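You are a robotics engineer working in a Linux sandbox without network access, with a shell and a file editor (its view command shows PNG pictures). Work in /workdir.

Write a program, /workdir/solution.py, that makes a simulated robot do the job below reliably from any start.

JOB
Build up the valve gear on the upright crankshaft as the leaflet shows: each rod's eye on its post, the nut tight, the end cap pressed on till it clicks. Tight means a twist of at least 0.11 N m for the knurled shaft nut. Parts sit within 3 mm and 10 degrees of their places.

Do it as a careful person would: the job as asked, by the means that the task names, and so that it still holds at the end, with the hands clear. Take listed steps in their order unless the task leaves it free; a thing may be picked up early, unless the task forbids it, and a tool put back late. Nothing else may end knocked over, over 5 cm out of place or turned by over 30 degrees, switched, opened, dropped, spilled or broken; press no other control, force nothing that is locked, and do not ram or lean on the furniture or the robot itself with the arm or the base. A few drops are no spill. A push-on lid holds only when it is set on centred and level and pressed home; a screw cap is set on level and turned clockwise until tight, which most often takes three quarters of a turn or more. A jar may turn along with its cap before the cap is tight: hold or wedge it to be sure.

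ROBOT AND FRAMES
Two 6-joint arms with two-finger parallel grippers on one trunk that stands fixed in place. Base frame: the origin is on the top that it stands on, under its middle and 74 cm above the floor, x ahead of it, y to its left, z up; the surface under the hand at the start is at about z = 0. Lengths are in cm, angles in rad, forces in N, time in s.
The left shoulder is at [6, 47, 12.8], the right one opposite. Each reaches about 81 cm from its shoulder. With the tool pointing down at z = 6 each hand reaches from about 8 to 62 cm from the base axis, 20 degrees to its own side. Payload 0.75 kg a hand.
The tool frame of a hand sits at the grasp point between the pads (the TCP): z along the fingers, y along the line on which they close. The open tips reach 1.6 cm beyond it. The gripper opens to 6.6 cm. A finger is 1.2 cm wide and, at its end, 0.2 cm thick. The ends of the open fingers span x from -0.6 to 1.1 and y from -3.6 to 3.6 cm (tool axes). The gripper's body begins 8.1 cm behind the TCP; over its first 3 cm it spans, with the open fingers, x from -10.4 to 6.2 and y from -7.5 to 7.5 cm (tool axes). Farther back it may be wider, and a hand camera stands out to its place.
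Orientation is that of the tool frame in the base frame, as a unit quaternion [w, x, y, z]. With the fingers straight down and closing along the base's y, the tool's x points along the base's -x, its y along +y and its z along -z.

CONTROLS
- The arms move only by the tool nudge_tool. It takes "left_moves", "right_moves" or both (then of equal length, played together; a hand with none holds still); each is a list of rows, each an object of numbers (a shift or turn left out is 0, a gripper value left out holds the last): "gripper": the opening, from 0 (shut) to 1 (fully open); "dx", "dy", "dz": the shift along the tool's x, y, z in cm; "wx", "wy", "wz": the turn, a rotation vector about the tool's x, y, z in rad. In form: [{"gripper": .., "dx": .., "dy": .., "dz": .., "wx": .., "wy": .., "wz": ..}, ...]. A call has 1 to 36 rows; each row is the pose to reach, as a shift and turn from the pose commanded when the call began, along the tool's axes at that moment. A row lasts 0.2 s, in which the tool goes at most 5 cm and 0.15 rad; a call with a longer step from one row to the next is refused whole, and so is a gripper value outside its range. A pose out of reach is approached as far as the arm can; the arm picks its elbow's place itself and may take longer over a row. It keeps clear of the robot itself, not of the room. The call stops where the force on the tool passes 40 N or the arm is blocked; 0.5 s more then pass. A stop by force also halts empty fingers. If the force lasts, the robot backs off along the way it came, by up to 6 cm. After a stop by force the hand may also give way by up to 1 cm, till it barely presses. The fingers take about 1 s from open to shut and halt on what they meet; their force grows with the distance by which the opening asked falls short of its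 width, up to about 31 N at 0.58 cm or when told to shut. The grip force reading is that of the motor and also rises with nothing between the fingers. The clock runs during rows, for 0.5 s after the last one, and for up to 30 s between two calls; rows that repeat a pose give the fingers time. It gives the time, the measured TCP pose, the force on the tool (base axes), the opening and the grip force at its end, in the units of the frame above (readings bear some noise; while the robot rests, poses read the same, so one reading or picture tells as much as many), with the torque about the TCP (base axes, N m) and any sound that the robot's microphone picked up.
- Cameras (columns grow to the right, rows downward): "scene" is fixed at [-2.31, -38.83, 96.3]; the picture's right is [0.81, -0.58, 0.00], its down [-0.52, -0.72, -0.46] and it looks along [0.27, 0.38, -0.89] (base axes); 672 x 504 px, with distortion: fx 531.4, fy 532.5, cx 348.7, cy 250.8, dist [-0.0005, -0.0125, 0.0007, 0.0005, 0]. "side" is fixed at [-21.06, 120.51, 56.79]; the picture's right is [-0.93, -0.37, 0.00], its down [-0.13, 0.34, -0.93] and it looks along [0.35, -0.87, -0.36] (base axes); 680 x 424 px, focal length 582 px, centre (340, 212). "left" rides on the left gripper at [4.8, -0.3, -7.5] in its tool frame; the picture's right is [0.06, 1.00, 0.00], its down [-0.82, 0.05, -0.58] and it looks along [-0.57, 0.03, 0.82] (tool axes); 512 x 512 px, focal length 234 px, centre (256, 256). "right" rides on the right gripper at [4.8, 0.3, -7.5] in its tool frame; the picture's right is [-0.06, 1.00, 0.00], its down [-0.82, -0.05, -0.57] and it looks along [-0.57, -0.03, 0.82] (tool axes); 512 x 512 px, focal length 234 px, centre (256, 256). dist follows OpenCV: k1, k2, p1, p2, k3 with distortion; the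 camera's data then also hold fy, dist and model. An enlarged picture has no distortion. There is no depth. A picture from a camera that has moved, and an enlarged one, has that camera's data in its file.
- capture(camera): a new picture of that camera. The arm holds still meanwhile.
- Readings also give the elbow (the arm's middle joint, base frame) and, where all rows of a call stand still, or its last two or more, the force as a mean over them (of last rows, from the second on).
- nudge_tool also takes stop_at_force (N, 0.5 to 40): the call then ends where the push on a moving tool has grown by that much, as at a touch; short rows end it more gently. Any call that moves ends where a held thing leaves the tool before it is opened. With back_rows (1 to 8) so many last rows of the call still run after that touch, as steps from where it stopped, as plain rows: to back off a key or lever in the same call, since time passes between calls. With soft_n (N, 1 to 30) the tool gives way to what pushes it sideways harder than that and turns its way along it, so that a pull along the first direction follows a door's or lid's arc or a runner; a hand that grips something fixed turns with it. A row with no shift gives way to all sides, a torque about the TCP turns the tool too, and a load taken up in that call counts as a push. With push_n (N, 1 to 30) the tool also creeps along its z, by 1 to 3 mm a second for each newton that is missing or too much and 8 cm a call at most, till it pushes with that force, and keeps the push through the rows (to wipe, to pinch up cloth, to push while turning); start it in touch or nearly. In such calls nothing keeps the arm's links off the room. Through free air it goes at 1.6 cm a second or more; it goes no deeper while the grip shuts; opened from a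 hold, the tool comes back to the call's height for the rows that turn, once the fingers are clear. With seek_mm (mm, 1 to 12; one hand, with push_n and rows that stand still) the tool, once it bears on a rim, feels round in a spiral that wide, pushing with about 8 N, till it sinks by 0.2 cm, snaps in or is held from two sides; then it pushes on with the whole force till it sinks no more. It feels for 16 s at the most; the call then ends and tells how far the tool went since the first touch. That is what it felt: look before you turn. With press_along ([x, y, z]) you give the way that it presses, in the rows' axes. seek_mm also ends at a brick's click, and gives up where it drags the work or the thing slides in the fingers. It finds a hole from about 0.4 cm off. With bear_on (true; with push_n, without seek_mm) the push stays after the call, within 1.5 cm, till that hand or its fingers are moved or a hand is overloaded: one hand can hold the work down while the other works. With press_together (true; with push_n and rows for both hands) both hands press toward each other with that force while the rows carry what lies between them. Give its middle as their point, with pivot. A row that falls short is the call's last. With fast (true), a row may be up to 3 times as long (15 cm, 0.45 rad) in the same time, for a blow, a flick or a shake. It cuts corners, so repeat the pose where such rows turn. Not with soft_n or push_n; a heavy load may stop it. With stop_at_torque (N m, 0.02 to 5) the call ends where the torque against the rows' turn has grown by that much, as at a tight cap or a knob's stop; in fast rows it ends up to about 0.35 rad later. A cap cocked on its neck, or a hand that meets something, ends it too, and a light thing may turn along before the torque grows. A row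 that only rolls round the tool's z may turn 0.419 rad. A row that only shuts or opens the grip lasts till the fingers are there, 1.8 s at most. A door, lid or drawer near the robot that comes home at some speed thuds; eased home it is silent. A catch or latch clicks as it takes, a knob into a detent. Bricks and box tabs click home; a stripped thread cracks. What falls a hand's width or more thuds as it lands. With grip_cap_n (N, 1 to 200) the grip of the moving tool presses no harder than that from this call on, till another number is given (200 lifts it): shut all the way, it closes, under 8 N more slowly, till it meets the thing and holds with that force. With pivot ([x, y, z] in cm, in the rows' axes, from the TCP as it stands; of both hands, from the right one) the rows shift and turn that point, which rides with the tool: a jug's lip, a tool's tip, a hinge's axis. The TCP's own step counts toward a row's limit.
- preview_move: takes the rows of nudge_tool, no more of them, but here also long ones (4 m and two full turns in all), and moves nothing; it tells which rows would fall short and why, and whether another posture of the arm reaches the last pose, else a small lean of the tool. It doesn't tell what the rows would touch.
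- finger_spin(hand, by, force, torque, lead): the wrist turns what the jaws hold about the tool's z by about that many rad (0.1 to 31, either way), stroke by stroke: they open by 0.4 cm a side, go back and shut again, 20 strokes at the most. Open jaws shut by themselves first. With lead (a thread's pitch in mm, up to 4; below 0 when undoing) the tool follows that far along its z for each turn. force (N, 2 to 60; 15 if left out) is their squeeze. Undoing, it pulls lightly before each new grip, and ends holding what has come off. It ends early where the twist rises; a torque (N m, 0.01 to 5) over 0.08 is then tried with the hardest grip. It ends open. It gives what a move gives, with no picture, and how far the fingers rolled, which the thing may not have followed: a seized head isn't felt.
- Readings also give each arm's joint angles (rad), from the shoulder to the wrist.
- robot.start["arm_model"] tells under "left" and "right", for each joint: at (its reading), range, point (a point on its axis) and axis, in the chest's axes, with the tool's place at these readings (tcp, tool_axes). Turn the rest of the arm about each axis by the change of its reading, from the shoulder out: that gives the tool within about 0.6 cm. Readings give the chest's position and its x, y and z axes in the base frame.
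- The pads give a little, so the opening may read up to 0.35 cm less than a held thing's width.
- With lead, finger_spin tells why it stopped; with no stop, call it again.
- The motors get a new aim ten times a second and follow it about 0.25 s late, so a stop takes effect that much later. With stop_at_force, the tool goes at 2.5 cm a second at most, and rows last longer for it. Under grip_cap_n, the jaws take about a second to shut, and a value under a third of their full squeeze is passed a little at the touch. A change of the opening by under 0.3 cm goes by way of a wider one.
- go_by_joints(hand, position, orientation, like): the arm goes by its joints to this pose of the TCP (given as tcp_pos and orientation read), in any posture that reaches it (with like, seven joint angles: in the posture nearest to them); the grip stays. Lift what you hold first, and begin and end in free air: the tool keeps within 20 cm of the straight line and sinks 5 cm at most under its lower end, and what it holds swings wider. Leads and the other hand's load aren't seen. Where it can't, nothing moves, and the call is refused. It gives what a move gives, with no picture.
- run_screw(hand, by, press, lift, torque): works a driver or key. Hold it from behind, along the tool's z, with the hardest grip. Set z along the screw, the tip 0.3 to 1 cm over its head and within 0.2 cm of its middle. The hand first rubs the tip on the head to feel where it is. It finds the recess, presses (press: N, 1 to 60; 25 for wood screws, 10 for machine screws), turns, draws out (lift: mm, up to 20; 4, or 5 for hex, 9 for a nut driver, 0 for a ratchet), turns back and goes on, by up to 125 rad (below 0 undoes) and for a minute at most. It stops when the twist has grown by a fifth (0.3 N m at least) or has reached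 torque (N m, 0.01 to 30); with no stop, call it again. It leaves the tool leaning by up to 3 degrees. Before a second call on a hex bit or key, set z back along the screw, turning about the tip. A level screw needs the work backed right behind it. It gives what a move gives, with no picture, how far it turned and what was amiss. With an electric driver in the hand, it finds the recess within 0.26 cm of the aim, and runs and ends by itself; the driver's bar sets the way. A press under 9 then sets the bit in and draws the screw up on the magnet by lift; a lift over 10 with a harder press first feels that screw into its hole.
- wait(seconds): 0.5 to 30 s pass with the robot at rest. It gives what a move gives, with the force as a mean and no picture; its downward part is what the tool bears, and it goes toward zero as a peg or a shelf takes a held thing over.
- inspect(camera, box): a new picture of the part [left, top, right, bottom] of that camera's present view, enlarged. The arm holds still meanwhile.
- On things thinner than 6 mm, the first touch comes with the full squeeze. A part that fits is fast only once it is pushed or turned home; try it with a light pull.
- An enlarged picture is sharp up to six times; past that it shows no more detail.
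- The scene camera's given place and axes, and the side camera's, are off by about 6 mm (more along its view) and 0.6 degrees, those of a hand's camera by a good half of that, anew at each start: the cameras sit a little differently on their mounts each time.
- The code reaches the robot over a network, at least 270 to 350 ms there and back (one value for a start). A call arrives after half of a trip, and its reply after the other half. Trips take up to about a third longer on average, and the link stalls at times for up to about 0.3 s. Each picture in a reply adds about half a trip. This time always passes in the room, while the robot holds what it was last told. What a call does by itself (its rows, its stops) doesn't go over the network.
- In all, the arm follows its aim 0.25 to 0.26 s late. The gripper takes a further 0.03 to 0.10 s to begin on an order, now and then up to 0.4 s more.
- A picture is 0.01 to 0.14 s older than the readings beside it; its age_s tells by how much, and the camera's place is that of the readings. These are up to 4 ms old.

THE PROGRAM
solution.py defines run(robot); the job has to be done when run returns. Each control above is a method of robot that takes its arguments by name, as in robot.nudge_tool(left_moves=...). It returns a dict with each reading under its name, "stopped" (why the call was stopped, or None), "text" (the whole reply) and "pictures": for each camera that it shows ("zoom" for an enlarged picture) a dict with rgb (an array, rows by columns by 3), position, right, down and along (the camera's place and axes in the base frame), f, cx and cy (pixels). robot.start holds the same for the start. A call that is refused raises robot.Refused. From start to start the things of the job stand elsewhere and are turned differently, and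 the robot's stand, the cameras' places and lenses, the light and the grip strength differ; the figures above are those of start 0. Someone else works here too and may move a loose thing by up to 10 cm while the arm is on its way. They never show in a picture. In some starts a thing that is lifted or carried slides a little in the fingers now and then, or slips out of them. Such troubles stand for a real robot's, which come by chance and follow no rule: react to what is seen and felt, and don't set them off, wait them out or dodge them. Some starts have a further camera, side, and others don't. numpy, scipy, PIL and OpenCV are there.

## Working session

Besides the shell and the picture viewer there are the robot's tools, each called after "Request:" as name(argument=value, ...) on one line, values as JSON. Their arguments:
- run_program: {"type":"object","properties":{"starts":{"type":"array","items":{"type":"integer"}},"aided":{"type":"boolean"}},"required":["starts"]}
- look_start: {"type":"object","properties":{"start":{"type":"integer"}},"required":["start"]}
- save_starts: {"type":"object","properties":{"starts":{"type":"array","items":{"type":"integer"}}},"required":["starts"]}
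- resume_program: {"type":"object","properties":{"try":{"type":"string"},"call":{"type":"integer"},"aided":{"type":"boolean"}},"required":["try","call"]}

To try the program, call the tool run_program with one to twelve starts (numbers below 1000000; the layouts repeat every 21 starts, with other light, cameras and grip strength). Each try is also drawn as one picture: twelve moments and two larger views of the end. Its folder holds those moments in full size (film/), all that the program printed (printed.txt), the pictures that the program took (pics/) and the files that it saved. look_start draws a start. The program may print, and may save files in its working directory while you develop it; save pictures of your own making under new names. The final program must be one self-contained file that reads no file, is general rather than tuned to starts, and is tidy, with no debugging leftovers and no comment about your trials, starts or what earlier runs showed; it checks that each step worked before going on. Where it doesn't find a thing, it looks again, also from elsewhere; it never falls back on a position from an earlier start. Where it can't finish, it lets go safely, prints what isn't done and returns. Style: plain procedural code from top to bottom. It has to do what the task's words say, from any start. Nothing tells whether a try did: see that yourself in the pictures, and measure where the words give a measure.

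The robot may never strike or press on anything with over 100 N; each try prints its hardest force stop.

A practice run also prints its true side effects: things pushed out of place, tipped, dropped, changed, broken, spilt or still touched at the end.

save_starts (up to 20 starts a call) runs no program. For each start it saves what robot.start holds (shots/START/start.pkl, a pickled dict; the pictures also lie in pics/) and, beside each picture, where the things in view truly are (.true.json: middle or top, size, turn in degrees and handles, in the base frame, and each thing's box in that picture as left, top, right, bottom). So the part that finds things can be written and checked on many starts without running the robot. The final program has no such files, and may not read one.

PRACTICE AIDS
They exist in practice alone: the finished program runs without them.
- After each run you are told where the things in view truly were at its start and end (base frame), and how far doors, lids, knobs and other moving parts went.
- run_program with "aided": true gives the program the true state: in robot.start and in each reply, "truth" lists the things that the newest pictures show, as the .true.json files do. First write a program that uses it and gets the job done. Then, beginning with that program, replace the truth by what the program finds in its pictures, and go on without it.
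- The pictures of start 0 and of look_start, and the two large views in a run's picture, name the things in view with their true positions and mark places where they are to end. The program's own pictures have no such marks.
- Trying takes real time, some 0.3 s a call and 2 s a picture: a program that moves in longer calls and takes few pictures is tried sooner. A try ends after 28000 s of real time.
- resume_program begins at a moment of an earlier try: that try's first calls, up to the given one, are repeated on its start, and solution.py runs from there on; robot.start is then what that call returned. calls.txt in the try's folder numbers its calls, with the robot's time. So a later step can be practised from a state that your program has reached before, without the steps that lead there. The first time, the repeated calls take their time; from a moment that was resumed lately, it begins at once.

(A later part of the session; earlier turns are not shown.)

```bash
cd /workdir; cat dev/src/e_travel.py dev/src/f_calibrate.py dev/src/g_survey.py
```

```text
# ---------------------------------------------------------------- keeping clear of things

TRAVEL_HEIGHT = 25.0


def grid(xs, ys, zs):
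    return np.stack(np.meshgrid(xs, ys, zs), -1).reshape(-1, 3)


HAND_BODY = np.vstack([grid([-2.2, 0.2, 2.7], np.linspace(-7.5, 7.5, 11), [-8.1, -11]),
                       grid([4.2, 6.2], [-1.5, 0, 1.5], [-6.8, -9.5]),
                       grid([-4, -6, -8.2, -10.4], [-2.6, -0.9, 0.9, 2.6], [-10, -14]),
                       grid([-3.5, 0, 3.5], [-3.5, 0, 3.5], [-14, -17, -20, -23])])


def finger_points(opening):
    points = grid([-0.4, 0.9], [0, 0.5, 1], [TIP, 0.8, -0.2, -1.5, -3, -4.5, -6, -7.5])
    back = TIP - points[:, 2]
    points[:, 0] += np.sign(points[:, 0]) * 0.1 * back
    points[:, 1] = opening / 2 + 0.1 * back + points[:, 1] * (0.25 + 0.33 * back)
    return np.vstack([points, points * [1, -1, 1]])


def arm_points(hand, q, opening):
    T, elbow, wrist = links(hand, q + state[hand]["errors"][:6])
    forearm = wrist + np.outer(np.linspace(0, 1, 12), elbow - wrist) - 3.5 * UP
    own = [HAND_BODY, finger_points(opening)]
    if state[hand]["holds"]:
        own.append(outline_points(state[hand]["holds"], state[hand]["held"]))
    return np.vstack([apply(T, np.vstack(own)), forearm])


def pillars():
    """Upright cylinders (x, y, radius, top) round the stand and the robot's mast and feet."""
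    local = [(0, 0, 0.9, STUD_TOP + 0.6), (0, 0, 3.0, SHOULDER_TOP + 0.4)]
    for x, y, top in POSTS.values():
        local += [(x * k, y * k, 0.9, top + PIN_LENGTH) for k in (0.5, 0.75, 1)]
    local = np.array(local)
    local[:, :2] = apply(state["stand"], np.c_[local[:, :2], local[:, 3]])[:, :2]
    return np.vstack([local, [(0, 0, 3.0, 100), (0, 0, 5.5, 6), (6, 47, 7.0, 12), (6, -47, 7.0, 12)]])


def clearance(hand, q, opening=FULL_OPENING, floor=None):
    """How far the arm stays from the stand, the mast, the leaflet, the walls and a given height."""
    points, around = arm_points(hand, q, opening), pillars()
    beside = np.hypot(points[:, :1] - around[:, 0], points[:, 1:2] - around[:, 1]) - around[:, 2]
    above = points[:, 2:] - around[:, 3]
    gaps = np.where((beside > 0) & (above > 0), np.hypot(beside, above), np.maximum(beside, above))
    x, y, z = apply(inv(state["leaflet"]), points).T
    leaflet = np.max([z * np.sin(LEAFLET_LEAN) - x * np.cos(LEAFLET_LEAN), -x, abs(y) - 21, z - 26.5], axis=0) - 0.6
    waist, shoulder = q[:2] + state[hand]["errors"][:2]
    elbow_out = 30 * np.sin(-shoulder) * np.sin(waist) + 5.5 * abs(np.cos(waist)) + 2 * abs(np.sin(waist))
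    gap = min(gaps.min(), leaflet.min(), points[:, 1].min() + 53, 2 * (8.6 - elbow_out) + 20 * (hand == "left"))
    return gap if floor is None else min(gap, points[:, 2].min() - floor)


def effort(a, b):
    return (abs(b - a) * [1.4, 1.4, 1.1, 1, 1, 0.6]).max() + 0.1 * abs(b - a).sum()


def waypoints(hand, q):
    """Postures in the vertical plane of q, with its wrist roll, the nearest first."""
    way, found = about_z(-SIDE[hand] * q[0])[:, 0], []
    for radius, z, lean in grid([24, 31, 38, 45, 52], [10, 17, 25, 30], [-0.4, 0, 0.35, 0.7]):
        place = np.r_[(SHOULDER[hand] + radius * way)[:2], z]
        via = solve(hand, hand_down(hand, place, np.arctan2(-way[1], -way[0]), lean))
        if via is not None:
            found.append(np.r_[via[:5], q[5]])
    return sorted(found, key=lambda via: effort(q, via))


def route(hand, start, goal):
    """Postures to go through, joint by joint, so that the arm keeps clear of things; None if there are none."""
    opening = state[hand]["width"]
    room = lambda q: clearance(hand, q, opening, floor=2.5)
    tight = [(q, room(q)) for q in (start, goal)]

    def clear(a, b):
        count = int(effort(a, b) / 0.07) + 2
        for i in sorted(range(1, count + 1), key=lambda i: i * 0.618 % 1):
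            q = a + (b - a) * i / count
            if room(q) < min(2.5, *(gap - 0.2 + 6 * effort(end, q) for end, gap in tight)):
                return False
        return True

    if clear(start, goal):
        return [goal]
    firsts, lasts = ([via for via in waypoints(hand, q) if room(via) > 2.5] for q in (start, goal))
    for via in sorted(firsts + lasts, key=lambda via: effort(start, via) + effort(via, goal))[:25]:
        if clear(start, via) and clear(via, goal):
            return [via, goal]
    firsts, lasts = [via for via in firsts if clear(start, via)], [via for via in lasts if clear(via, goal)]
    pairs = sorted(((a, b) for a in firsts for b in lasts), key=lambda p: effort(start, p[0]) + effort(*p) + effort(p[1], goal))
    return next(([a, b, goal] for a, b in pairs[:400] if clear(a, b)), None)


def travel(hand, goal):
    path = route(hand, state[hand]["q"], goal)
    if path is None:
        raise Trouble("no clear way for the %s arm" % hand)
    for q in path:
        swing(hand, q)


def park(hand):
    home = hand_down(hand, (40, 37 * SIDE[hand], TRAVEL_HEIGHT), np.pi)
    if norm((tool_pose(hand) - home)[:3, 3]) > 4:
        travel(hand, solve(hand, home))


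def make_way(hand):
    park(HANDS[1 - HANDS.index(hand)])


# ---------------------------------------------------------------- looking, and learning the arms' errors

def behind_fingers(hand, opening=None):
    """A test of which points in the hand camera's frame the fingers hide."""
    mount, half = camera_mount(hand), (opening or state[hand]["width"]) / 2

    def covered(seen):
        ray = apply(mount, seen) - mount[:3, 3]
        out = np.zeros(len(seen), bool)
        for x, reach in ((-1.5, -1.7), (-0.7, 0.4), (-0.25, TIP), (0.3, TIP), (0.9, TIP), (1.3, -0.5), (2.0, -3.5)):
            t = (x - mount[0, 3]) / np.minimum(ray[:, 0], -1e-6)
            p = mount[:3, 3] + t[:, None] * ray
            out |= (t < 1.05) & (p[:, 2] < reach) & ((abs(p[:, 1]) > half - 0.12 + 0.1 * (TIP - p[:, 2])) | (p[:, 2] < -5.5))
        return out
    return covered


def behind(model, T, also):
    """A test of which points in a camera's frame are hidden by a model at the pose T, or by what another test knows."""
    back = inv(T)
    return lambda seen: hidden(apply(back, seen), back[:3, 3], model["solids"]) | also(seen)


def photograph(hand, points=None, margin=1.15):
    """A picture by the hand's camera, enlarged on these points of the room if any are given."""
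    if points is None:
        return state["robot"].capture(camera=hand)["pictures"][hand]
    at = pixels(state[hand]["lens"], apply(inv(camera_pose(hand)), points))
    half = float(np.clip(np.ptp(at, axis=0).max() / 2 * margin, 43, 255))
    x, y = np.clip((at.min(0) + at.max(0)) / 2, half, 511 - half).tolist()
    return state["robot"].inspect(camera=hand, box=[x - half, y - half, x + half, y + half])["pictures"]["zoom"]


def viewpoint(hand, target, distance, lean, roll, sway=0.0, ahead=0.2):
    """Joint readings that put target at a distance from the camera, in the clear part of its picture."""
    way = outward(hand, target)
    R = turn(sway * way) @ hand_down(hand, target, np.arctan2(-way[1], -way[0]) + roll, lean)[:3, :3]
    return solve(hand, pose(target - R @ (MOUNT[hand][:3, 3] + distance * np.array([-np.sin(ahead), 0, np.cos(ahead)])), R))


def search_stand(picture, camera, covered):
    """The best match for the stand in a picture: its score and its pose in the room."""
    centre, size, cell = np.array([30, 0, PLATE_TOP]), 160, 0.4
    spectrum = smooth_spectrum(plan_view(picture, camera, centre, size, cell, covered), 0.7)
    guesses = []
    for yaw in np.radians(np.arange(-180, 180, 4)):
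        scores = match_map(spectrum, PLATE, camera, centre, upright(*centre[:2], 0, yaw), cell)
        row, column = np.unravel_index(scores.argmax(), scores.shape)
        guesses.append((scores.max(), *(centre[:2] + (np.array([column, row]) - size // 2) * cell), 0, yaw))
    found = []
    for guess in sorted(guesses, reverse=True)[:4]:
        T = fit([picture], PLATE, inv(camera) @ upright(*guess[1:]), 8, 0.3, (1, 1, 1, 0.06, 0.06, 0.06), covered, 1.5)[0]
        T, score, _ = fit([picture], bare_stand(), T, 5, 0.2, (0.5, 0.5, 0.5, 0.04, 0.04, 0.04), covered)
        found.append((score, camera @ T))
    return max(found, key=lambda f: f[0])


def adjust():
    """Least squares for the joints' zero errors, the cameras' seats and the stand's place, from all sightings."""
    spread = np.r_[np.tile([0.035] * 6 + [0.35] * 3 + [0.006] * 3, 2), 100, 100, 100]
    x = np.r_[state["left"]["errors"], state["right"]["errors"], state["stand"][:2, 3], heading(state["stand"])]

    def misfit(x, hand, q, seen):
        errors = x[12 * HANDS.index(hand):][:12]
        camera = to_pose(errors[6:]) @ MOUNT[hand]
        if q is None:
            return to_vector(inv(seen) @ inv(camera))
        return to_vector(inv(seen) @ inv(links(hand, q + errors[:6])[0] @ camera) @ upright(x[24], x[25], 0, x[26]))

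    for _ in range(3):
        H, pull = np.diag(spread ** -2.0), -x * spread ** -2.0
        for hand, q, seen, weight in state["sightings"]:
            r, J = misfit(x, hand, q, seen), np.zeros((6, 27))
            for i in [*range(12 * HANDS.index(hand), 12 * HANDS.index(hand) + 12), 24, 25, 26]:
                J[:, i] = (misfit(x + 1e-5 * np.eye(27)[i], hand, q, seen) - r) / 1e-5
            H, pull = H + J.T @ weight @ J, pull - J.T @ weight @ r
        x = x + np.linalg.solve(H, pull)
    state["left"]["errors"], state["right"]["errors"], state["stand"] = x[:12], x[12:24], upright(x[24], x[25], 0, x[26])


def sight_stand(hand, first):
    """Fits the stand in a new picture and notes the sighting."""
    corners = apply(state["stand"], np.vstack([grid([-4.8, 7.8], [-9.5, 9.5], [0]), [(0, 0, STUD_TOP)],
                                               [(x, y, top + PIN_LENGTH) for x, y, top in POSTS.values()]]))
    picture, camera, covered = photograph(hand, None if first else corners, 1.3), camera_pose(hand), behind_fingers(hand)
    for T in (None if first else state["stand"], None):
        T = inv(camera) @ (search_stand(picture, camera, covered)[1] if T is None else T)
        T = fit([picture], PLATE, T, 16, 0.3, (1, 1, 1, 0.04, 0.04, 0.04), covered, 1.5)[0]
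        T, score, doubt = fit([picture], bare_stand(), T, 6, 0.15, (0.5, 0.5, 0.5, 0.04, 0.04, 0.04), covered)
        if score > 0.68 and norm((camera @ T - state["stand"])[:3, 3]) < 7:
            state["sightings"].append((hand, state[hand]["q"], T, inv(doubt + np.diag([0.06] * 3 + [0.002] * 3) ** 2)))
            adjust()
            return True
    return False


def sight_fingers(hand):
    """Fits the open fingers in a picture, which shows where the camera sits on the hand."""
    picture = photograph(hand, apply(tool_pose(hand), grid([0], [-4.4, 4.4], [0, TIP])))
    T, score, doubt = fit([picture], finger_edges(state[hand]["width"]), inv(camera_mount(hand)), 14, 0.1, [0.3] * 3 + [0.004] * 3)
    if score > 0.75:
        state["sightings"].append((hand, None, T, inv(doubt + np.diag([0.04] * 3 + [0.01] * 3) ** 2)))
        adjust()


def calibrate(hand, wanted):
    """Views the stand in postures that differ widely, which shows how far the arm's readings are off."""
    target, tried, count = apply(state["stand"], (0, 0, 5)), [], 0
    make_way(hand)
    for _ in range(wanted + 4):
        views = [viewpoint(hand, target, distance, lean, roll, sway) for distance in (26, 31)
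                 for lean in (-0.15, 0.1, 0.35, 0.6) for roll in (-2.4, -1.2, 0, 1.2, 2.4) for sway in (-0.25, 0, 0.25)]
        views = [q for q in views if q is not None and clearance(hand, q) > (3 if count else 5)]
        if count:
            q = max(views, key=lambda q: min(norm((q - old) * [2, 2, 2, 1.5, 1.5, 0.6]) for old in tried))
        else:
            q = sorted(views, key=lambda q: norm(q - state[hand]["q"]))[min(3 * len(tried), len(views) - 1)]
        travel(hand, q)
        tried.append(q)
        count += sight_stand(hand, count == 0)
        if count == wanted:
            break
    if count < 2:
        raise Trouble("the %s hand's camera does not make out the stand" % hand)
    sight_fingers(hand)


def start_views():
    """The first pictures, each with its camera's pose and a test of what the fingers hide."""
    pictures = state["robot"].start["pictures"]
    return ([(pictures[hand], camera_pose(hand, state[hand]["first"]), behind_fingers(hand, FULL_OPENING)) for hand in HANDS]
            + [(pictures["scene"], given_pose(pictures["scene"]), None)])


def find_stand():
    score, T = max((search_stand(*view) for view in start_views()), key=lambda f: f[0])
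    state.update(stand=upright(T[0, 3], T[1, 3], 0, heading(T)), sightings=[], clutter=np.zeros((0, 2)), loose=[])


def find_leaflet():
    """Finds the leaflet, which stands behind the work, so that the hands can keep off it."""
    points, ways = edges(leaflet_edges(), np.array([-20, 0, 30]), 1.3)
    places, best = grid(np.arange(38, 66, 0.7), np.arange(-45, 45, 0.7), [0]), []
    views = [(picture, inv(camera), fft.ifft2(smooth_spectrum(edge_field(tones(picture, 0.7)), 2.0)))
             for picture, camera, _ in start_views()]
    for yaw in np.radians(np.arange(-10, 11, 2)):
        scores = 0
        for picture, back, field in views:
            at, ahead = (pixels(picture, apply(back, places[:, None] + p @ about_z(yaw).T)) for p in (points, points + 0.1 * ways))
            use, along = inside(picture, at), (ahead - at) @ [1, 1j]
            columns, rows = np.rint(at * use[..., None]).astype(int).transpose(2, 0, 1)
            scores = scores - (field[rows, columns] * np.conj(along) ** 2 / (abs(along) ** 2 + 1e-9) * use).real.mean(1)
        best.append((scores.max(), upright(*places[scores.argmax()], yaw)))
    state["leaflet"] = max(best, key=lambda f: f[0])[1]

# ---------------------------------------------------------------- finding and measuring the parts

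def flat_direction(picture, model, T):
    """The turn about its axis that brings a bore's flat to where the picture has it, and how clear that is."""
    a, radii = np.radians(np.arange(0, 360, 3)), np.arange(0.42, 0.7, 0.01)
    points = np.stack([np.outer(np.cos(a), radii), np.outer(np.sin(a), radii), np.full((120, len(radii)), model["height"])], -1)
    view = np.log(cv2.remap(tones(picture, 1.4), pixels(picture, apply(T, points)).astype(np.float32), None, cv2.INTER_LINEAR))
    slope = norm(np.gradient(view, axis=1), axis=2)
    slope = slope / (slope.max(1, keepdims=True) + 0.02)
    span = np.arange(-11, 12)
    columns = np.rint((BORE_FLAT / np.cos(np.radians(3 * span)) - 0.42) / 0.01).astype(int)
    rows = (np.arange(120)[:, None] + 60 + span) % 120
    scores = (slope[rows, columns] - slope[:, 18:23].max(1)[rows]).mean(1)
    return wrap(a[scores.argmax()]), scores.max()


def measure(picture, camera, name, guess, span, turns, prior, covered=None):
    """Searches round a guess for a part, up to span away and at the given turns; returns its pose and score."""
    model = PARTS[name]
    local, centre = inv(guess) @ camera, np.r_[model["centre"], model["height"]]
    size = 160
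    cell = max(2.2 * (span + model["radius"]) / size, 0.04)
    spectrum = smooth_spectrum(plan_view(picture, local, centre, size, cell, covered), max(0.7, 0.05 / cell))
    ticks = (np.arange(size) - size // 2) * cell
    near = np.hypot(*np.meshgrid(ticks, ticks)) <= span
    found = []
    for yaw in turns if model["centre"].any() or name == "coupling" else [0]:
        place = pose(centre) @ upright(0, 0, 0, yaw) @ pose(-centre)
        scores = match_map(spectrum, model, local, centre, place, cell) * near
        row, column = np.unravel_index(scores.argmax(), scores.shape)
        found.append((scores.max(), shifted(place, (ticks[column], ticks[row], 0))))
    T = inv(local) @ max(found, key=lambda f: f[0])[1]
    scale = picture["f"] / T[2, 3]
    step = max(0.04, 5 / scale)
    T, score, _ = fit([picture], model, T, np.clip(0.1 * scale, 4, 14), step, prior, covered, 2.0)
    if model["keyed"] and not model["centre"].any() and len(turns) > 12:
        T = T @ upright(0, 0, 0, flat_direction(picture, model, T)[0])
    T, score, _ = fit([picture], model, T, 4, step, prior, covered)
    return camera @ T, score


def note_clutter(picture, camera, covered, centre, half):
    """Notes where on the table the picture shows edges: rims, parts and other things that lie there."""
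    size, cell, centre = int(half / 0.125) * 2, 0.125, np.r_[centre[:2], 0.8]
    rows, columns = np.nonzero(abs(plan_view(picture, camera, centre, size, cell, covered)) > 0.75)
    old = state["clutter"]
    seen = apply(inv(camera), np.c_[old, np.full(len(old), centre[2])])
    renewed = inside(picture, pixels(picture, seen)) & ~covered(seen) & (abs(old - centre[:2]).max(1) < half)
    state["clutter"] = np.vstack([old[~renewed], (np.c_[columns, rows] - size // 2) * cell + centre[:2]])


def overlook(target, half, turned=0.0):
    """Brings a hand's camera over a place on the table; returns the hand and its picture, or None."""
    views = []
    for hand in HANDS:
        for lean in (0, 0.2, -0.25, 0.4, -0.5, 0.6):
            for roll in (0, 0.8, -0.8):
                q = viewpoint(hand, target, 32, lean, roll + turned, 0, 0.12)
                if q is not None and clearance(hand, q, floor=15) > 2.5:
                    views.append((abs(lean) + 0.1 * abs(roll) + 0.01 * norm(target - SHOULDER[hand]), hand, q))
    if not views:
        return None
    _, hand, q = min(views, key=lambda view: view[0])
    make_way(hand)
    if state[hand]["width"] < FULL_OPENING - 0.3:
        grip(hand, FULL_OPENING)
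    travel(hand, q)
    picture = photograph(hand, around(target, half), 1.0)
    note_clutter(picture, camera_pose(hand), behind_fingers(hand), target, half)
    return hand, picture
```

```bash
cd /workdir; cat dev/src/h_handle.py dev/src/j_assemble.py
```

```text
# ---------------------------------------------------------------- picking up and putting down

HOVER = 5.0
OVER_STUD = STUD_TOP + 1.9


def opening_for(name):
    return min(PARTS[name]["width"] + 1.2, FULL_OPENING)


def held_pose(hand, q=None):
    return tool_pose(hand, q) @ state[hand]["held"]


def at_height(T, z):
    return shifted(T, UP * (z - T[2, 3]))


def eased(hand, T, held, most=0.16):
    """Joint readings that hold a part at T, tipped away from the shoulder no more than the arm's reach requires."""
    for lean in np.arange(0, most + 0.001, 0.02):
        R = turn(lean * np.cross(outward(hand, T[:3, 3]), UP))
        q = solve(hand, pose(T[:3, 3], R @ T[:3, :3]) @ inv(held))
        if q is not None:
            return q
    return None


def delivery(hand, index, held):
    """The pose in which the hand can set a part that it holds this way on its seat, or None."""
    name, seat = STEPS[index]
    seat = state["stand"] @ seat
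    if not PARTS[name]["keyed"]:
        way = -outward(hand, seat[:3, 3])
        seat = seat @ upright(0, 0, 0, np.arctan2(way[1], way[0]) - heading(seat @ inv(held)))
    rod = PARTS[name]["length"] > 0
    level_from = seat[2, 3] + 2 if rod else max(seat[2, 3], SHOULDER_TOP) + 0.5
    path = [eased(hand, seat, held, 0), eased(hand, at_height(seat, level_from), held, 0.04),
            eased(hand, at_height(seat, OVER_STUD), held)]
    if any(q is None or abs(q[5]) > JOINT_HIGH[5] - 0.08 for q in path) or rod and held[0, 0] < 0:
        return None
    return seat


def column_is_clear(hand, T, opening):
    """Whether the tool can go straight between T and its hovering place above."""
    path = [solve(hand, shifted(T, UP * rise)) for rise in (-0.5, HOVER)]
    return all(q is not None and abs(q[5]) < JOINT_HIGH[5] - 0.04 and clearance(hand, q, opening) > 0.6 for q in path)


def grasp_pose(hand, name, T, yaw, lean):
    """A leaning hand pinches near the lower corner of its pads, high enough for both fingertips to clear the table."""
    model, place = PARTS[name], middle(name, T)
    R = hand_down(hand, place, yaw, lean)[:3, :3]
    corner = 0.7 * np.clip(R[2, 0], -0.55, 0.55)
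    height = (0.46 - abs(corner)) * abs(R[2, 0]) + max(model["tips"], 0.1 + (opening_for(name) / 2 + 0.1) * abs(R[2, 1]))
    return pose(place + UP * height - R @ (PINCH - (corner, 0, 0)), R)


def grips(hand, item, leans):
    """Tool poses in which the hand can take a loose part, each with its cost, the best first."""
    name, T = item["name"], item["pose"]
    model, way, found = PARTS[name], outward(hand, middle(name, T)), []
    near = state["clutter"][norm(state["clutter"] - middle(name, T)[:2], axis=1) < 7]
    near = near[gap_to_part(name, T, near) > 0.4]
    if model["length"]:
        yaws = heading(T) + np.array([0, np.pi])
    else:
        yaws = np.arctan2(way[1], way[0]) + np.radians(np.arange(0, 360, 10))
    for lean in leans:
        for yaw in yaws:
            goal = grasp_pose(hand, name, T, yaw, lean)
            if column_is_clear(hand, goal, opening_for(name)):
                landing = apply(goal, [(PINCH[0], s * (opening_for(name) / 2 + 0.3), TIP) for s in (1, -1)])
                clutter = np.exp(-((near[:, None] - landing[:, :2]) ** 2).sum(2) / 1.2).sum() / 20
                slant = 3 * abs(lean) + 10 * abs(goal[2, 1])
                shunned = sum(3 * np.cos(yaw - old) ** 8 for old in item.get("failed", []))
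                change = to_vector(inv(tool_pose(hand)) @ shifted(goal, UP * HOVER))
                stay = 0.4 * (norm(change[:3]) < 4 and norm(change[3:]) < 0.12)
                found.append((clutter + slant + shunned + 0.15 * abs(solve(hand, goal)[5]) - stay, goal))
    return sorted(found, key=lambda f: f[0])


def direct_grip(item, index):
    """The best hand and tool pose for taking a part straight to its seat, or None."""
    found = []
    for hand in HANDS:
        far = norm((state["stand"][:3, 3] - SHOULDER[hand])[:2])
        for cost, goal in grips(hand, item, [0]) if far < 59 else []:
            if delivery(hand, index, inv(goal) @ item["pose"]) is not None:
                found.append((cost + 0.3 * max(far - 50, 0), hand, goal))
                break
    return min(found, key=lambda f: f[0])[1:] if found else None


def any_grip(item):
    found = [(cost, hand, goal) for hand in HANDS
             for cost, goal in grips(hand, item, [0, 0.15, -0.15, 0.3, -0.3, 0.45, -0.45, 0.6, -0.6, -0.75])[:1]]
    if not found:
        raise Trouble("the %s lies out of reach" % item["name"])
    return min(found, key=lambda f: f[0])[1:]


def reach_to(hand, goal, tolerance, tries=3, speed=2.0):
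    """Goes straight to goal and takes up what friction has left."""
    for _ in range(tries):
        slide(hand, goal, speed)
        if norm((tool_pose(hand) - goal)[:3, 3]) < tolerance:
            return


def look_at_part(hand, item):
    """Measures a loose part from close by. Returns whether it is there."""
    name, guess, camera, covered = item["name"], item["pose"], camera_pose(hand), behind_fingers(hand)
    centre, radius = middle(name, guess), PARTS[name]["radius"] + 2.2
    picture = photograph(hand, np.vstack([around(centre, min(radius, 5)), outline_points(name, guess)]), 1.05)
    turns = np.radians(np.arange(0, 360, 4 if PARTS[name]["length"] else 10))
    T, score = measure(picture, camera, name, guess, 2.0, turns, (0.3, 0.3, 0.3, 0.01, 0.01, 0.1), covered)
    note('look',name,picture,inv(camera)@T,score,to_vector(inv(guess)@T),covered=covered)
    note_clutter(picture, camera, covered, centre, radius + 1)
    if score < PARTS[name]["least"]:
        return False
    item["pose"] = upright(*T[:3, 3], heading(T))
    return True


def look_at_held(hand, on_stand=False):
    """Measures how the part sits in the fingers and notes it."""
    name, guess, camera = state[hand]["holds"], held_pose(hand), camera_pose(hand)
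    picture, covered = photograph(hand, outline_points(name, guess), 1.2), behind_fingers(hand)
    if on_stand:
        covered = behind(bare_stand(), inv(camera) @ state["stand"], covered)
    T, score = measure(picture, camera, name, guess, 0.8, np.radians(np.arange(-20, 21, 4)), (0.3, 0.3, 0.3, 0.1, 0.1, 0.1), covered)
    note('held',name,picture,inv(camera)@T,score,to_vector(inv(guess)@T),covered=covered)
    if score < PARTS[name]["least"]:
        raise Trouble("the %s is not seen in the fingers" % name)
    state[hand]["held"] = inv(tool_pose(hand)) @ T


def take(hand, item, goal):
    name = item["name"]
    slide(hand, shifted(goal, UP * 1.7), opening=opening_for(name))
    reach_to(hand, shifted(goal, UP * 1.7), 0.25, 2 * (norm((tool_pose(hand) - goal)[:2, 3]) > 0.25))
    reach_to(hand, goal, 0.15, 3, 1.0)
    print('at grasp',(tool_pose(hand)-goal)[:3,3])
    if (tool_pose(hand) - goal)[2, 3] > 0.3:
        item.setdefault("failed", []).append(heading(goal))
        raise Trouble("the fingers do not get down beside the %s" % name)
    grip(hand, 0)
    print('width',state[hand]['width'])
    if not -0.45 < state[hand]["width"] - PARTS[name]["width"] < 0.2:
        item.setdefault("failed", []).append(heading(goal))
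        raise Trouble("the fingers did not close on the %s" % name)
    state[hand].update(holds=name, held=inv(goal) @ item["pose"])
    state["loose"] = [other for other in state["loose"] if other is not item]
    state["clutter"] = state["clutter"][gap_to_part(name, item["pose"], state["clutter"]) > 0.6]
    slide(hand, shifted(tool_pose(hand), UP * HOVER))


def open_fingers(hand):
    name, state[hand]["holds"] = state[hand]["holds"], None
    grip(hand, opening_for(name))


def free_spots(name):
    """Poses for a part on the bare table or a tray's floor, the roomiest and handiest first."""
    taken = cKDTree(np.vstack([state["clutter"], apply(state["stand"], grid(np.arange(-5, 8), np.arange(-9, 10), [0]))[:, :2],
                               *[outline_points(item["name"], item["pose"])[:, :2] for item in state["loose"]]]))
    found = []
    for x, y, _ in grid(np.arange(10, 47, 2.0), np.arange(-36, 37, 2.0), [0]):
        for yaw in np.radians(np.arange(0, 360, 30)):
            T = upright(x, y, 0, yaw) @ pose(-np.r_[PARTS[name]["centre"], 0])
            room = min(taken.query(np.vstack([outline_points(name, T)[:, :2], (x, y)]))[0].min(), 2.5)
            if room < 0.8 and not PARTS[name]["length"]:
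                break
            if room > 0.8:
                found.append((np.hypot(x - 14, y) / 10 - room, T))
    return [T for _, T in sorted(found, key=lambda f: f[0])]


def set_down(hand, index):
    """Puts the held part where a hand can take it on to its seat."""
    name, held = state[hand]["holds"], state[hand]["held"]
    for T in free_spots(name):
        if column_is_clear(hand, T @ inv(held), opening_for(name)) and direct_grip({"name": name, "pose": T}, index):
            break
    else:
        raise Trouble("there is no free place for the %s" % name)
    travel(hand, solve(hand, at_height(T, HOVER) @ inv(held)))
    look_at_held(hand)
    slide(hand, at_height(T, 1.2) @ inv(state[hand]["held"]))
    slide(hand, at_height(T, -0.35) @ inv(state[hand]["held"]), 0.6, free=False)
    T = held_pose(hand)
    print('set down at',T[:3,3],tilt(T))
    if T[2, 3] > 0.9:
        state["clutter"] = np.vstack([state["clutter"], outline_points(name, T)[:, :2]])
        raise Trouble("something lies where the %s was to go" % name)
    open_fingers(hand)
    state["loose"].append({"name": name, "pose": upright(*T[:2, 3], np.clip(T[2, 3], 0, 0.4), heading(T))})
    slide(hand, shifted(tool_pose(hand), UP * HOVER))


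def hover_over(item, index):
    """Brings a hand over a loose part and measures it. Returns the hand, its grasp and whether that leads to the seat."""
    seen = False
    for _ in range(5):
        direct = direct_grip(item, index)
        hand, goal = direct or any_grip(item)
        change = to_vector(inv(tool_pose(hand)) @ shifted(goal, UP * HOVER))
        if seen and norm(change[:3]) < 3 and norm(change[3:]) < 0.5:
            return hand, goal, direct is not None
        make_way(hand)
        if state[hand]["width"] < min(opening_for(item["name"]) + 2, FULL_OPENING) - 0.3:
            grip(hand, FULL_OPENING)
        travel(hand, solve(hand, shifted(goal, UP * HOVER)))
        seen = look_at_part(hand, item)
        if not seen:
            state["loose"] = [other for other in state["loose"] if other is not item]
            state["lost"] = middle(item["name"], item["pose"])
            raise Trouble("the %s is not where it was seen" % item["name"])
    raise Trouble("no way to take the %s" % item["name"])


def fetch(index):
    """Takes up the part of a step so that it can be put on; returns the hand that holds it."""
    for _ in range(3):
        item = find(STEPS[index][0])
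        hand, goal, direct = hover_over(item, index)
        print('take',item['name'],hand,'direct',direct,item['pose'][:3,3],'lean %.2f'%np.arccos(-goal[2,2]))
        take(hand, item, goal)
        if direct:
            return hand
        look_at_held(hand)
        set_down(hand, index)
    raise Trouble("the %s cannot be brought within reach" % STEPS[index][0])

# ---------------------------------------------------------------- putting the parts on

FEEL_ROUND = [(0, 0, 0)] * 2 + [(r * np.cos(a), r * np.sin(a), 0) for r in (0.16, 0.3) for a in np.radians([0, 120, 240, 60, 180, 300])]
LOWEST_TIPS = STUD_TOP - 9.3


def carry(hand, goal, speed=0.8, **options):
    """Moves the held part straight to goal."""
    start = held_pose(hand)
    count = int(norm((goal - start)[:3, 3]) / speed) + 1
    path = [eased(hand, between(start, goal, (i + 1) / count), state[hand]["held"], 0.24) for i in range(count)]
    if any(q is None for q in path):
        raise Trouble("a place on the stand is out of reach")
    follow(hand, path, 1.5 * speed, **options)


def trimmed(hand, goal):
    """Joint readings that bring the held part to the place and heading of goal, by the shoulder and the wrist alone."""
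    def miss(q):
        T = held_pose(hand, q)
        return np.r_[(T - goal)[:3, 3], wrap(heading(T) - heading(goal))]

    q, free = state[hand]["q"].copy(), [1, 3, 4, 5]
    for _ in range(3):
        J = np.array([(miss(q + 1e-5 * np.eye(6)[i]) - miss(q)) / 1e-5 for i in free]).T
        q[free] -= np.linalg.solve(J, miss(q))
    return q


def peck(hand, goal, depth, tolerance):
    """Aims the wrist so that the part will pass through goal, then lowers it by the shoulder to depth below that."""
    for _ in range(3):
        now, q = state[hand]["q"], trimmed(hand, goal)
        if norm((q - now)[3:] * [20, 20, 5]) < tolerance:
            break
        follow(hand, [np.r_[now[:3], q[3:]]], 1.0)
    print('  aim',((trimmed(hand, goal)-state[hand]["q"])[3:]*[20,20,5]),_)
    q = state[hand]["q"].copy()
    q[1] = trimmed(hand, shifted(goal, -UP * depth))[1]
    follow(hand, [q], 0.35, free=False, rest=2)


def pass_edge(hand, seat, edge, through, tolerance):
    """Lowers the held part past the height of an edge to the height through, feeling round if it is held up."""
    for offset in FEEL_ROUND:
        goal = shifted(at_height(seat, edge), state[hand]["bias"] + offset)
        carry(hand, shifted(goal, UP * 0.5))
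        peck(hand, goal, edge - through + 0.5, tolerance)
        print('peck',edge,offset,(held_pose(hand)-at_height(seat,0))[:3,3],state['reply'][hand+'_ft_force'])
        if held_pose(hand)[2, 3] < through:
            return
        carry(hand, at_height(held_pose(hand), edge + 0.6))
        look_at_held(hand, True)
    raise Trouble("the %s does not go on" % state[hand]["holds"])


def lower_to(hand, seat, z):
    """Slides the held part down the shaft to the height z."""
    while held_pose(hand)[2, 3] > z + 0.45:
        before = held_pose(hand)[2, 3]
        carry(hand, shifted(at_height(seat, max(z, before - 3)), state[hand]["bias"]), free=False)
        if held_pose(hand)[2, 3] > before - 0.2:
            raise Trouble("the %s jams on the way down" % state[hand]["holds"])


def is_seated(name, T, seat):
    turned = abs(wrap(heading(T) - heading(seat))) * PARTS[name]["keyed"]
    return norm((T - seat)[:2, 3]) < 0.3 and abs((T - seat)[2, 3]) < 0.35 and tilt(T) < 0.12 and turned < 0.15


def look_at_seat(hand, name, seat):
    """Measures the part that should be on its seat; returns its pose, or None if it is not seen."""
    camera = camera_pose(hand)
    picture = photograph(hand, outline_points(name, seat), 1.3)
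    covered = behind(bare_stand(), inv(camera) @ state["stand"], behind_fingers(hand))
    T, score = measure(picture, camera, name, seat, 0.5, np.radians([-4, 0, 4]), (0.2, 0.2, 0.3, 0.03, 0.03, 0.1), covered)
    note('seat',name,picture,inv(camera)@T,score,to_vector(inv(seat)@T),covered=covered)
    return T if score > PARTS[name]["least"] else None


def withdraw(hand):
    """Raises the open hand over the top of the stud."""
    carry(hand, at_height(held_pose(hand), OVER_STUD), 2.0)


def bring_over_stud(hand, index):
    travel(hand, eased(hand, at_height(delivery(hand, index, state[hand]["held"]), OVER_STUD), state[hand]["held"]))
    look_at_held(hand)
    seat = delivery(hand, index, state[hand]["held"])
    if seat is None:
        raise Trouble("the %s has shifted in the fingers" % STEPS[index][0])
    return seat


def slip_on(hand, index):
    """Puts a ring or a rod on the shaft and takes it down to its seat."""
    name, seat = STEPS[index][0], bring_over_stud(hand, index)
    z = seat[2, 3]
    if PARTS[name]["length"]:
        carry(hand, shifted(at_height(seat, z + 2.2), state[hand]["bias"]), 1.5)
        look_at_held(hand, True)
        pass_edge(hand, seat, z + PIN_LENGTH, z + 0.65, 0.05)
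        lowest = z
    else:
        pass_edge(hand, seat, STUD_TOP, STUD_TOP - 0.5, 0.1)
        pass_edge(hand, seat, SHOULDER_TOP, SHOULDER_TOP - 0.4, 0.06)
        state[hand]["bias"] += 0.6 * ((held_pose(hand) - seat)[:3, 3] * [1, 1, 0] - state[hand]["bias"])
        lowest = max(z, LOWEST_TIPS - PARTS[name]["tips"])
    lower_to(hand, seat, lowest)
    if lowest == z:
        carry(hand, shifted(seat, state[hand]["bias"] - UP * 0.6), 0.4, free=False, rest=2)
    print('bottom',(held_pose(hand)-seat)[:3,3],state['reply'][hand+'_ft_force'])
    look_at_held(hand, True)
    if not is_seated(name, held_pose(hand), seat) and lowest == z:
        print('NOT SEATED',to_vector(inv(seat)@held_pose(hand)))
    open_fingers(hand)
    look_at_seat(hand, name, seat)
    withdraw(hand)
```

```bash
cd /workdir; cat dev/aided.py dev/dev_tools.py dev/harness.py dev/dv.py dev/lags.py dev/plan_test.py dev/mont.py dev/build.py
```

```text
"""Development only: stands in for the detection with the truth, and collects survey pictures."""
import core, pickle, numpy as np
from core import *
from dev_tools import *
def kind(t):
    for n,k in TRUE.items():
        if k in t['name'] and 'size' in t and t['size'][0]<11 and 'tray' not in t['name']: return n
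def all_truth():
    r=state['robot'].capture(camera='scene'); return r['truth']
def collect():
    shots=[]; seen={}
    for y in (-33.5,-15.5,2.5,20.5,38.5):
        for x in ((15,33,51) if int(y+33.5)%36==0 else (51,33,15)):
            v=overlook(np.array([x,y,0.5]),14)
            if v is None: print('no view',x,y); continue
            h,p=v; tr=state['robot'].latest['truth']
            shots.append(dict(hand=h,pic={k:a for k,a in p.items() if isinstance(k,str)},cam=camera_pose(h),target=(x,y),errors=state[h]['errors'],width=state[h]['width'],truth=tr,stand=state['stand']))
            for t in tr: seen[(t['name'],tuple(t['centre']))]=t
    pickle.dump(shots,open('survey.pkl','wb'))
    state['loose']=[dict(name=kind(t),pose=true_pose(kind(t),t)) for t in seen.values() if kind(t)]
    print('loose',len(state['loose']))
def find(name):
    items=[i for i in state['loose'] if i['name']==name]
    if not items:
        v=overlook(state.get('lost',state['stand'][:3,3])*[1,1,0],14); tr=state['robot'].latest['truth']+all_truth()
        print('REFIND',[(t['name'],t['centre'],t['tilt']) for t in tr if kind(t)==name])
        tr=[t for t in tr if kind(t)==name and t['centre'][2]<3]
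        if not tr: raise Trouble('no '+name)
        items=[dict(name=name,pose=true_pose(name,tr[0]))]; state['loose']+=items
    return items[0]
core.find=find
def recover():
    for h in HANDS:
        T=tool_pose(h); name=state[h]['holds']
        if name and state[h]['width']<PARTS[name]['width']-0.6 or name and 'left the' in str(state['reply']['stopped']):
            state['lost']=T[:3,3]; state['robot'].wait(seconds=1.5); print('SLIP',name,T[:3,3],[(t['centre'],t['tilt']) for t in all_truth() if kind(t)==name]); state[h]['holds']=None
        elif name: raise Trouble('still holding')
        if T[2,3]<22:
            grip(h,min(6.6,max(state[h]['width'],2)+1)); near=norm((T-state['stand'])[:2,3])<6
            if near and T[2,3]>8: withdraw(h)
            else: slide(h,shifted(T,UP*4))
def steps(lo,hi):
    for index in range(lo,hi):
        for attempt in range(4):
            try:
                h=fetch(index); save('held%d'%index,hand=h); slip_on(h,index); print('DONE',index,truth(STEPS[index][0])); save('done%d'%index); break
            except Trouble as e:
                print('TROUBLE',e,'|',state['reply']['text'][:200].replace('\n',' ')); recover()
        else: raise Trouble('gave up')
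def setup(robot):
    begin(robot); find_stand(); find_leaflet(); S=state['stand'][:3,3]
    main='left' if S[1]>0 else 'right'; other='right' if main=='left' else 'left'
    calibrate(main,6); calibrate(other,5); find_leaflet(); print('stand',state['stand'][:3,3],heading(state['stand']))
"""Development only: notes, overlays, checkpoints."""
import core, pickle, os, numpy as np, cv2, harness
from core import *
import dv
def note(kind,name,picture,T,score,extra='',model=None,covered=None):
    n=state['robot'].n-1
    print(kind,name,'%.2f'%score,extra)
    os.makedirs('notes',exist_ok=True)
    cv2.imwrite(f'notes/{n:04d}_{kind}.jpg',dv.label(dv.draw(picture,model or PARTS[name],T,0.08 if model is None else 0.15,covered),f'{n} {kind} {name} {score:.2f}'))
core.note=note
def save(tag,**more):
    d={k:v for k,v in state.items() if k not in('robot','reply')}
    pickle.dump((d,more),open(f'state_{tag}.pkl','wb')); print('CHECKPOINT',tag,'call',state['robot'].n-1,'t',state['reply']['time'])
def restore(robot,path):
    d,more=pickle.load(open(path,'rb')); state.clear(); state.update(d); state['robot']=robot; take_readings(robot.start); return more
TRUE={'bush':'bush','bright sheave':'bright','black sheave':'black ecc','brass sheave':'brass','bronze rod':'strap','green rod':'green','collar':'collar','flywheel':'flywheel','coupling':'coupling','nut':'nut','cap':'end cap'}
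def true_pose(name,t):
    m=PARTS[name]; c=np.array([*t['centre'][:2],t['foot_top_z'][0]]); yaw=np.radians(t['yaw']+(0 if m['length'] else 90))
    mid=np.r_[(m['length']-1.15)/2,0,0] if m['length'] else np.r_[m['centre'],0]
    return upright(*c,yaw)@pose(-mid)
def truth(name=None):
    ts=state['reply'].get('truth') or []
    return [(t['name'][:12],t['centre'],t.get('yaw'),t.get('tilt')) for t in ts if name is None or TRUE[name] in t['name']]
"""Development only: wraps the robot, logs every call to log.pkl, sends prints to out.txt."""
import sys, pickle, time, traceback, numpy as np
class Spy:
    def __init__(s,robot):
        s._r=robot; s.Refused=robot.Refused; s.start=robot.start; s.log=[]; s.n=0
        s._f=open('log.pkl','wb'); s._put('start',{},robot.start)
    def _put(s,name,k,r):
        d={a:b for a,b in r.items() if a!='pictures'}
        d['pictures']={c:{a:b for a,b in p.items() if a!='rgb'} for c,p in r.get('pictures',{}).items()}
        pickle.dump((s.n,name,k,d),s._f); s._f.flush(); s.n+=1
    def __getattr__(s,name):
        f=getattr(s._r,name)
        def g(**k):
            r=f(**k); s._put(name,k,r); s.latest=r
            return r
        return g
class Stamp:
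    def __init__(s,f,spy): s.f=f; s.spy=spy; s.nl=True
    def write(s,t):
        if s.nl and t.strip(): s.f.write(f'[{s.spy.n-1}] ')
        s.f.write(t); s.nl=t.endswith('\n'); s.f.flush()
    def flush(s): pass
def wrap(fn,robot):
    np.set_printoptions(precision=3,suppress=True,linewidth=200)
    spy=Spy(robot); so=sys.stdout; sys.stdout=Stamp(open('out.txt','w'),spy); t0=time.time(); c0=time.process_time()
    try: fn(spy)
    except BaseException: print(traceback.format_exc()); so.write('CRASH '+traceback.format_exc()[-300:])
    finally: sys.stdout=so
    print('wall %.0f cpu %.0f'%(time.time()-t0,time.process_time()-c0))
def load(d):
    out=[]; f=open(d+'/log.pkl','rb')
    try:
        while True: out.append(pickle.load(f))
    except Exception: pass
    return out
def pics(d,want=None):
    import cv2,os,glob
    fs=sorted([f for f in glob.glob(d+'/pics/*.png') if not os.path.basename(f).startswith('000_')],key=lambda f:int(os.path.basename(f).split('_')[0]))
    out=[]; last=None; i=0
    for n,name,k,r in load(d):
        if 'left_tcp_pos' in r: last=r
        for c,p in r['pictures'].items():
            if n==0: f=f'{d}/pics/000_{c}.png'
            else:
                if i>=len(fs): break
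                f=fs[i]; i+=1
            if want is not None and n not in want: continue
            if not os.path.exists(f): continue
            p=dict(p); p['rgb']=cv2.imread(f)[:,:,::-1].copy(); p['n']=n; p['cam']=k.get('camera',c); p['read']=last; p['truth']=r.get('truth'); p['zoom']=c=='zoom'; p['file']=f
            out.append(p)
    return out
"""Development drawing helpers."""
from core import *
import pickle,json,glob,time,os,sys
from mont import mont
np.set_printoptions(precision=3,suppress=True,linewidth=200)
def draw(pic,model,T,step=0.1,covered=None,k=1,im=None,col=None):
    im=cv2.resize(pic['rgb'][:,:,::-1],None,fx=k,fy=k,interpolation=cv2.INTER_CUBIC).copy() if im is None else im
    c=crossings(pic,model,T,3,step,0.7,covered)
    if c is not None:
        P,u,n,off,g=c; o,w=nearest_edge(off,g,np.zeros(len(P)),0.8)
        for a,ww in zip(u,w): cv2.circle(im,tuple(int(v) for v in (((a+.5)*k-.5)*16)),14,col or ((0,255,0) if ww>.5 else (255,0,255)),-1,cv2.LINE_AA,4)
    return im
def label(im,t,y=14,col=(255,0,255)):
    cv2.putText(im,t,(3,y),0,.5,col,1,cv2.LINE_AA); return im
def shot(n):
    r=pickle.load(open(f'/workdir/shots/{n}/start.pkl','rb')); th={}
    for f in glob.glob(f'/workdir/shots/{n}/pics/*.true.json'):
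        for t in json.load(open(f))['things']: th[(t['name'],tuple(t['centre']))]=t
    return r,list(th.values())
class Fake:
    def __init__(s,r): s.start=r
from scipy.spatial import cKDTree
def all_edges(model,eye,step):
    pieces=[p for s in model['solids'] for p in outline(*s,eye,step)]
    for m in model['marks']: pieces.append(ring(*m[:4],step,*m[4:]) if np.ndim(m[0])==0 else line(*m,step))
    return np.vstack([p for p,_ in pieces])
def ba(views,make,par,free,sigs,step=0.06,psd=0.3):
    """views: dicts with pics, T, T0, prior, covered."""
    par=dict(par); K=len(free)
    for sig in sigs:
        H=np.eye(K)/psd**2; b=np.zeros(K); keep=[]; allw=[]
        for v in views:
            mk=v.get('make',make); model=mk(par); pert=[mk({**par,k:par[k]+1e-6}) for k in free]
            T=v['T']; eye=inv(T)[:3,3]; P0=all_edges(model,eye,step); tree=cKDTree(P0)
            disp=[all_edges(m,eye,step) for m in pert]; disp=np.array([(d-P0)/1e-6 if len(d)==len(P0) else 0*P0 for d in disp])
            W=1/np.square(v['prior']); A=np.diag(W); B=np.zeros((6,K)); a=-W*to_vector(inv(v['T0'])@T); ws=[]
            for p in v['pics']:
                c=crossings(p,model,T,int(max(3,sig*2.5)),step,0.7,v.get('covered'))
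                if c is None: continue
                P,u,n,off,g=c; idx=tree.query(P)[1]; C=apply(T,P); o,w=nearest_edge(off,g,np.zeros(len(P)),sig); allw.append(w); ws.append(w)
                q=np.c_[n,-(n*C[:,:2]).sum(1)/C[:,2]]*(p['f']/C[:,2:])@T[:3,:3]
                J=np.c_[q,np.cross(P,q)]; Jp=np.einsum('knd,nd->nk',disp[:,idx],q); k=w/(2*sig)**2
                A+=J.T@(J*k[:,None]); B+=J.T@(Jp*k[:,None]); a+=J.T@(k*o); H+=Jp.T@(Jp*k[:,None]); b+=Jp.T@(k*o)
            v['score']=np.concatenate(ws).mean() if ws else 0
            Ai=inv(A); H-=B.T@Ai@B; b-=B.T@Ai@a; keep.append((Ai,B,a))
        d=np.linalg.solve(H,b)
        for k,x in zip(free,d): par[k]+=x
        for v,(Ai,B,a) in zip(views,keep): v['T']=v['T']@to_pose(Ai@(a-B@d))
    sd=np.sqrt(np.diag(inv(H)))
    print('score %.3f'%np.concatenate(allw).mean(),' '.join(f'{k}={par[k]:.3f}({s:.3f})' for k,s in zip(free,sd)))
    return par
import sys; sys.path.insert(0,'/workdir/dev')
from dv import *
import harness
def rd(r,h):
    w,x,y,z=r[h+'_orientation']; return pose(r[h+'_tcp_pos'],Rotation.from_quat([x,y,z,w]).as_matrix())
def series(run,h):
    L=harness.load(run); C=None; qp=None; ap=None; out=[]
    for n,name,k,r in L:
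        if name=='go_by_joints' and k['hand']==h:
            w,x,y,z=k['orientation']; C=pose(k['position'],Rotation.from_quat([x,y,z,w]).as_matrix())
        elif name=='nudge_tool' and C is not None and h+'_moves' in k:
            m=k[h+'_moves'][-1]; C=C@to_pose([m[a] for a in('dx','dy','dz','wx','wy','wz')])
        else: continue
        q=joints(h,rd(r,h)); a=joints(h,C)
        if qp is not None: out.append((n,name,len(k.get(h+'_moves',[])),a-ap,q-qp,q-a,q,np.delete(r[h+'_joint angles'],2),r))
        qp=q; ap=a
    return out
if __name__=='__main__':
    f=lambda v:' '.join('%6.1f'%(x*1e3) for x in v)
    for n,name,rows,da,dq,lag,q,qr,r in series(sys.argv[1],sys.argv[2]):
        if int(sys.argv[3])<=n<=int(sys.argv[4]): print(n,name[:2],'%2d'%rows,'daim',f(da),'| dq',f(dq),'| lag',f(lag))
import sys; sys.path.insert(0,'/workdir/dev')
from dv import *
import aided,time
from dev_tools import *
LL=pickle.load(open('/workdir/dev/leaflets.pkl','rb'))
for n in range(21):
    r,th=shot(n); begin(Fake(r)); st=[t for t in th if 'stand' in t['name']][0]
    state.update(stand=upright(st['centre'][0]-1.5,st['centre'][1],0),leaflet=LL[n],clutter=np.zeros((0,2)))
    state['loose']=[dict(name=aided.kind(t),pose=true_pose(aided.kind(t),t)) for t in th if aided.kind(t)]
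    out=[]; t0=time.time(); used=[]
    for i,(name,_) in enumerate(STEPS):
        its=[it for it in state['loose'] if it['name']==name]
        if not its: out.append('?'); continue
        it=its[0]; state['loose']=[o for o in state['loose'] if o is not it]
        d=direct_grip(it,i)
        if d: out.append(d[0][0].upper()); continue
        try: h,g=any_grip(it)
        except Trouble: out.append('!!'+name+str(it['pose'][:2,3])); continue
        held=inv(g)@it['pose']
        for k,T in enumerate(free_spots(name)):
            if column_is_clear(h,T@inv(held),opening_for(name)) and direct_grip(dict(name=name,pose=T),i):
                l=np.arccos(-g[2,2]); out.append(h[0]+('%.2f'%l if l>.01 else '')+('/%.2f'%g[2,1] if abs(g[2,1])>.01 else '')+('#%d'%k if k>12 else '')); break
        else: out.append('NOSPOT')
    print(n,st['centre'][:2],' '.join(out),'%.0fs'%(time.time()-t0))
import sys,cv2,glob,numpy as np,os
def mont(files,cols,size,out='/tmp/a.png'):
    ims=[]
    for f in files:
        im=cv2.imread(f) if isinstance(f,str) else f
        h,w=im.shape[:2]; k=size/max(h,w)
        im=cv2.resize(im,(int(w*k),int(h*k)),interpolation=cv2.INTER_AREA if k<1 else cv2.INTER_CUBIC)
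        if isinstance(f,str): cv2.putText(im,os.path.basename(f)[:-4],(3,14),0,.45,(255,0,255),1)
        ims.append(im)
    H=max(i.shape[0] for i in ims); W=max(i.shape[1] for i in ims)
    ims=[cv2.copyMakeBorder(i,0,H-i.shape[0],0,W-i.shape[1],0) for i in ims]
    while len(ims)%cols: ims.append(np.zeros_like(ims[0]))
    cv2.imwrite(out,np.vstack([np.hstack(ims[i:i+cols]) for i in range(0,len(ims),cols)]))
if __name__=='__main__':
    run,cols,size=sys.argv[1],int(sys.argv[2]),int(sys.argv[3])
    d=glob.glob(f'/workdir/runs/{int(run):03d}_*')[0]
    fs=[]
    for a in sys.argv[4:]:
        if '-' in a:
            lo,hi=map(int,a.split('-'))
        else: lo=hi=int(a)
        for i in range(lo,hi+1): fs+=sorted(glob.glob(f'{d}/pics/{i:03d}_*.png'))
    mont(fs,cols,size)
"""Joins the source pieces into dev/core.py."""
import glob,os
d=os.path.dirname(os.path.abspath(__file__))
open(d+'/core.py','w').write(''.join(open(f).read() for f in sorted(glob.glob(d+'/src/*.py'))).rstrip()+'\n')
```

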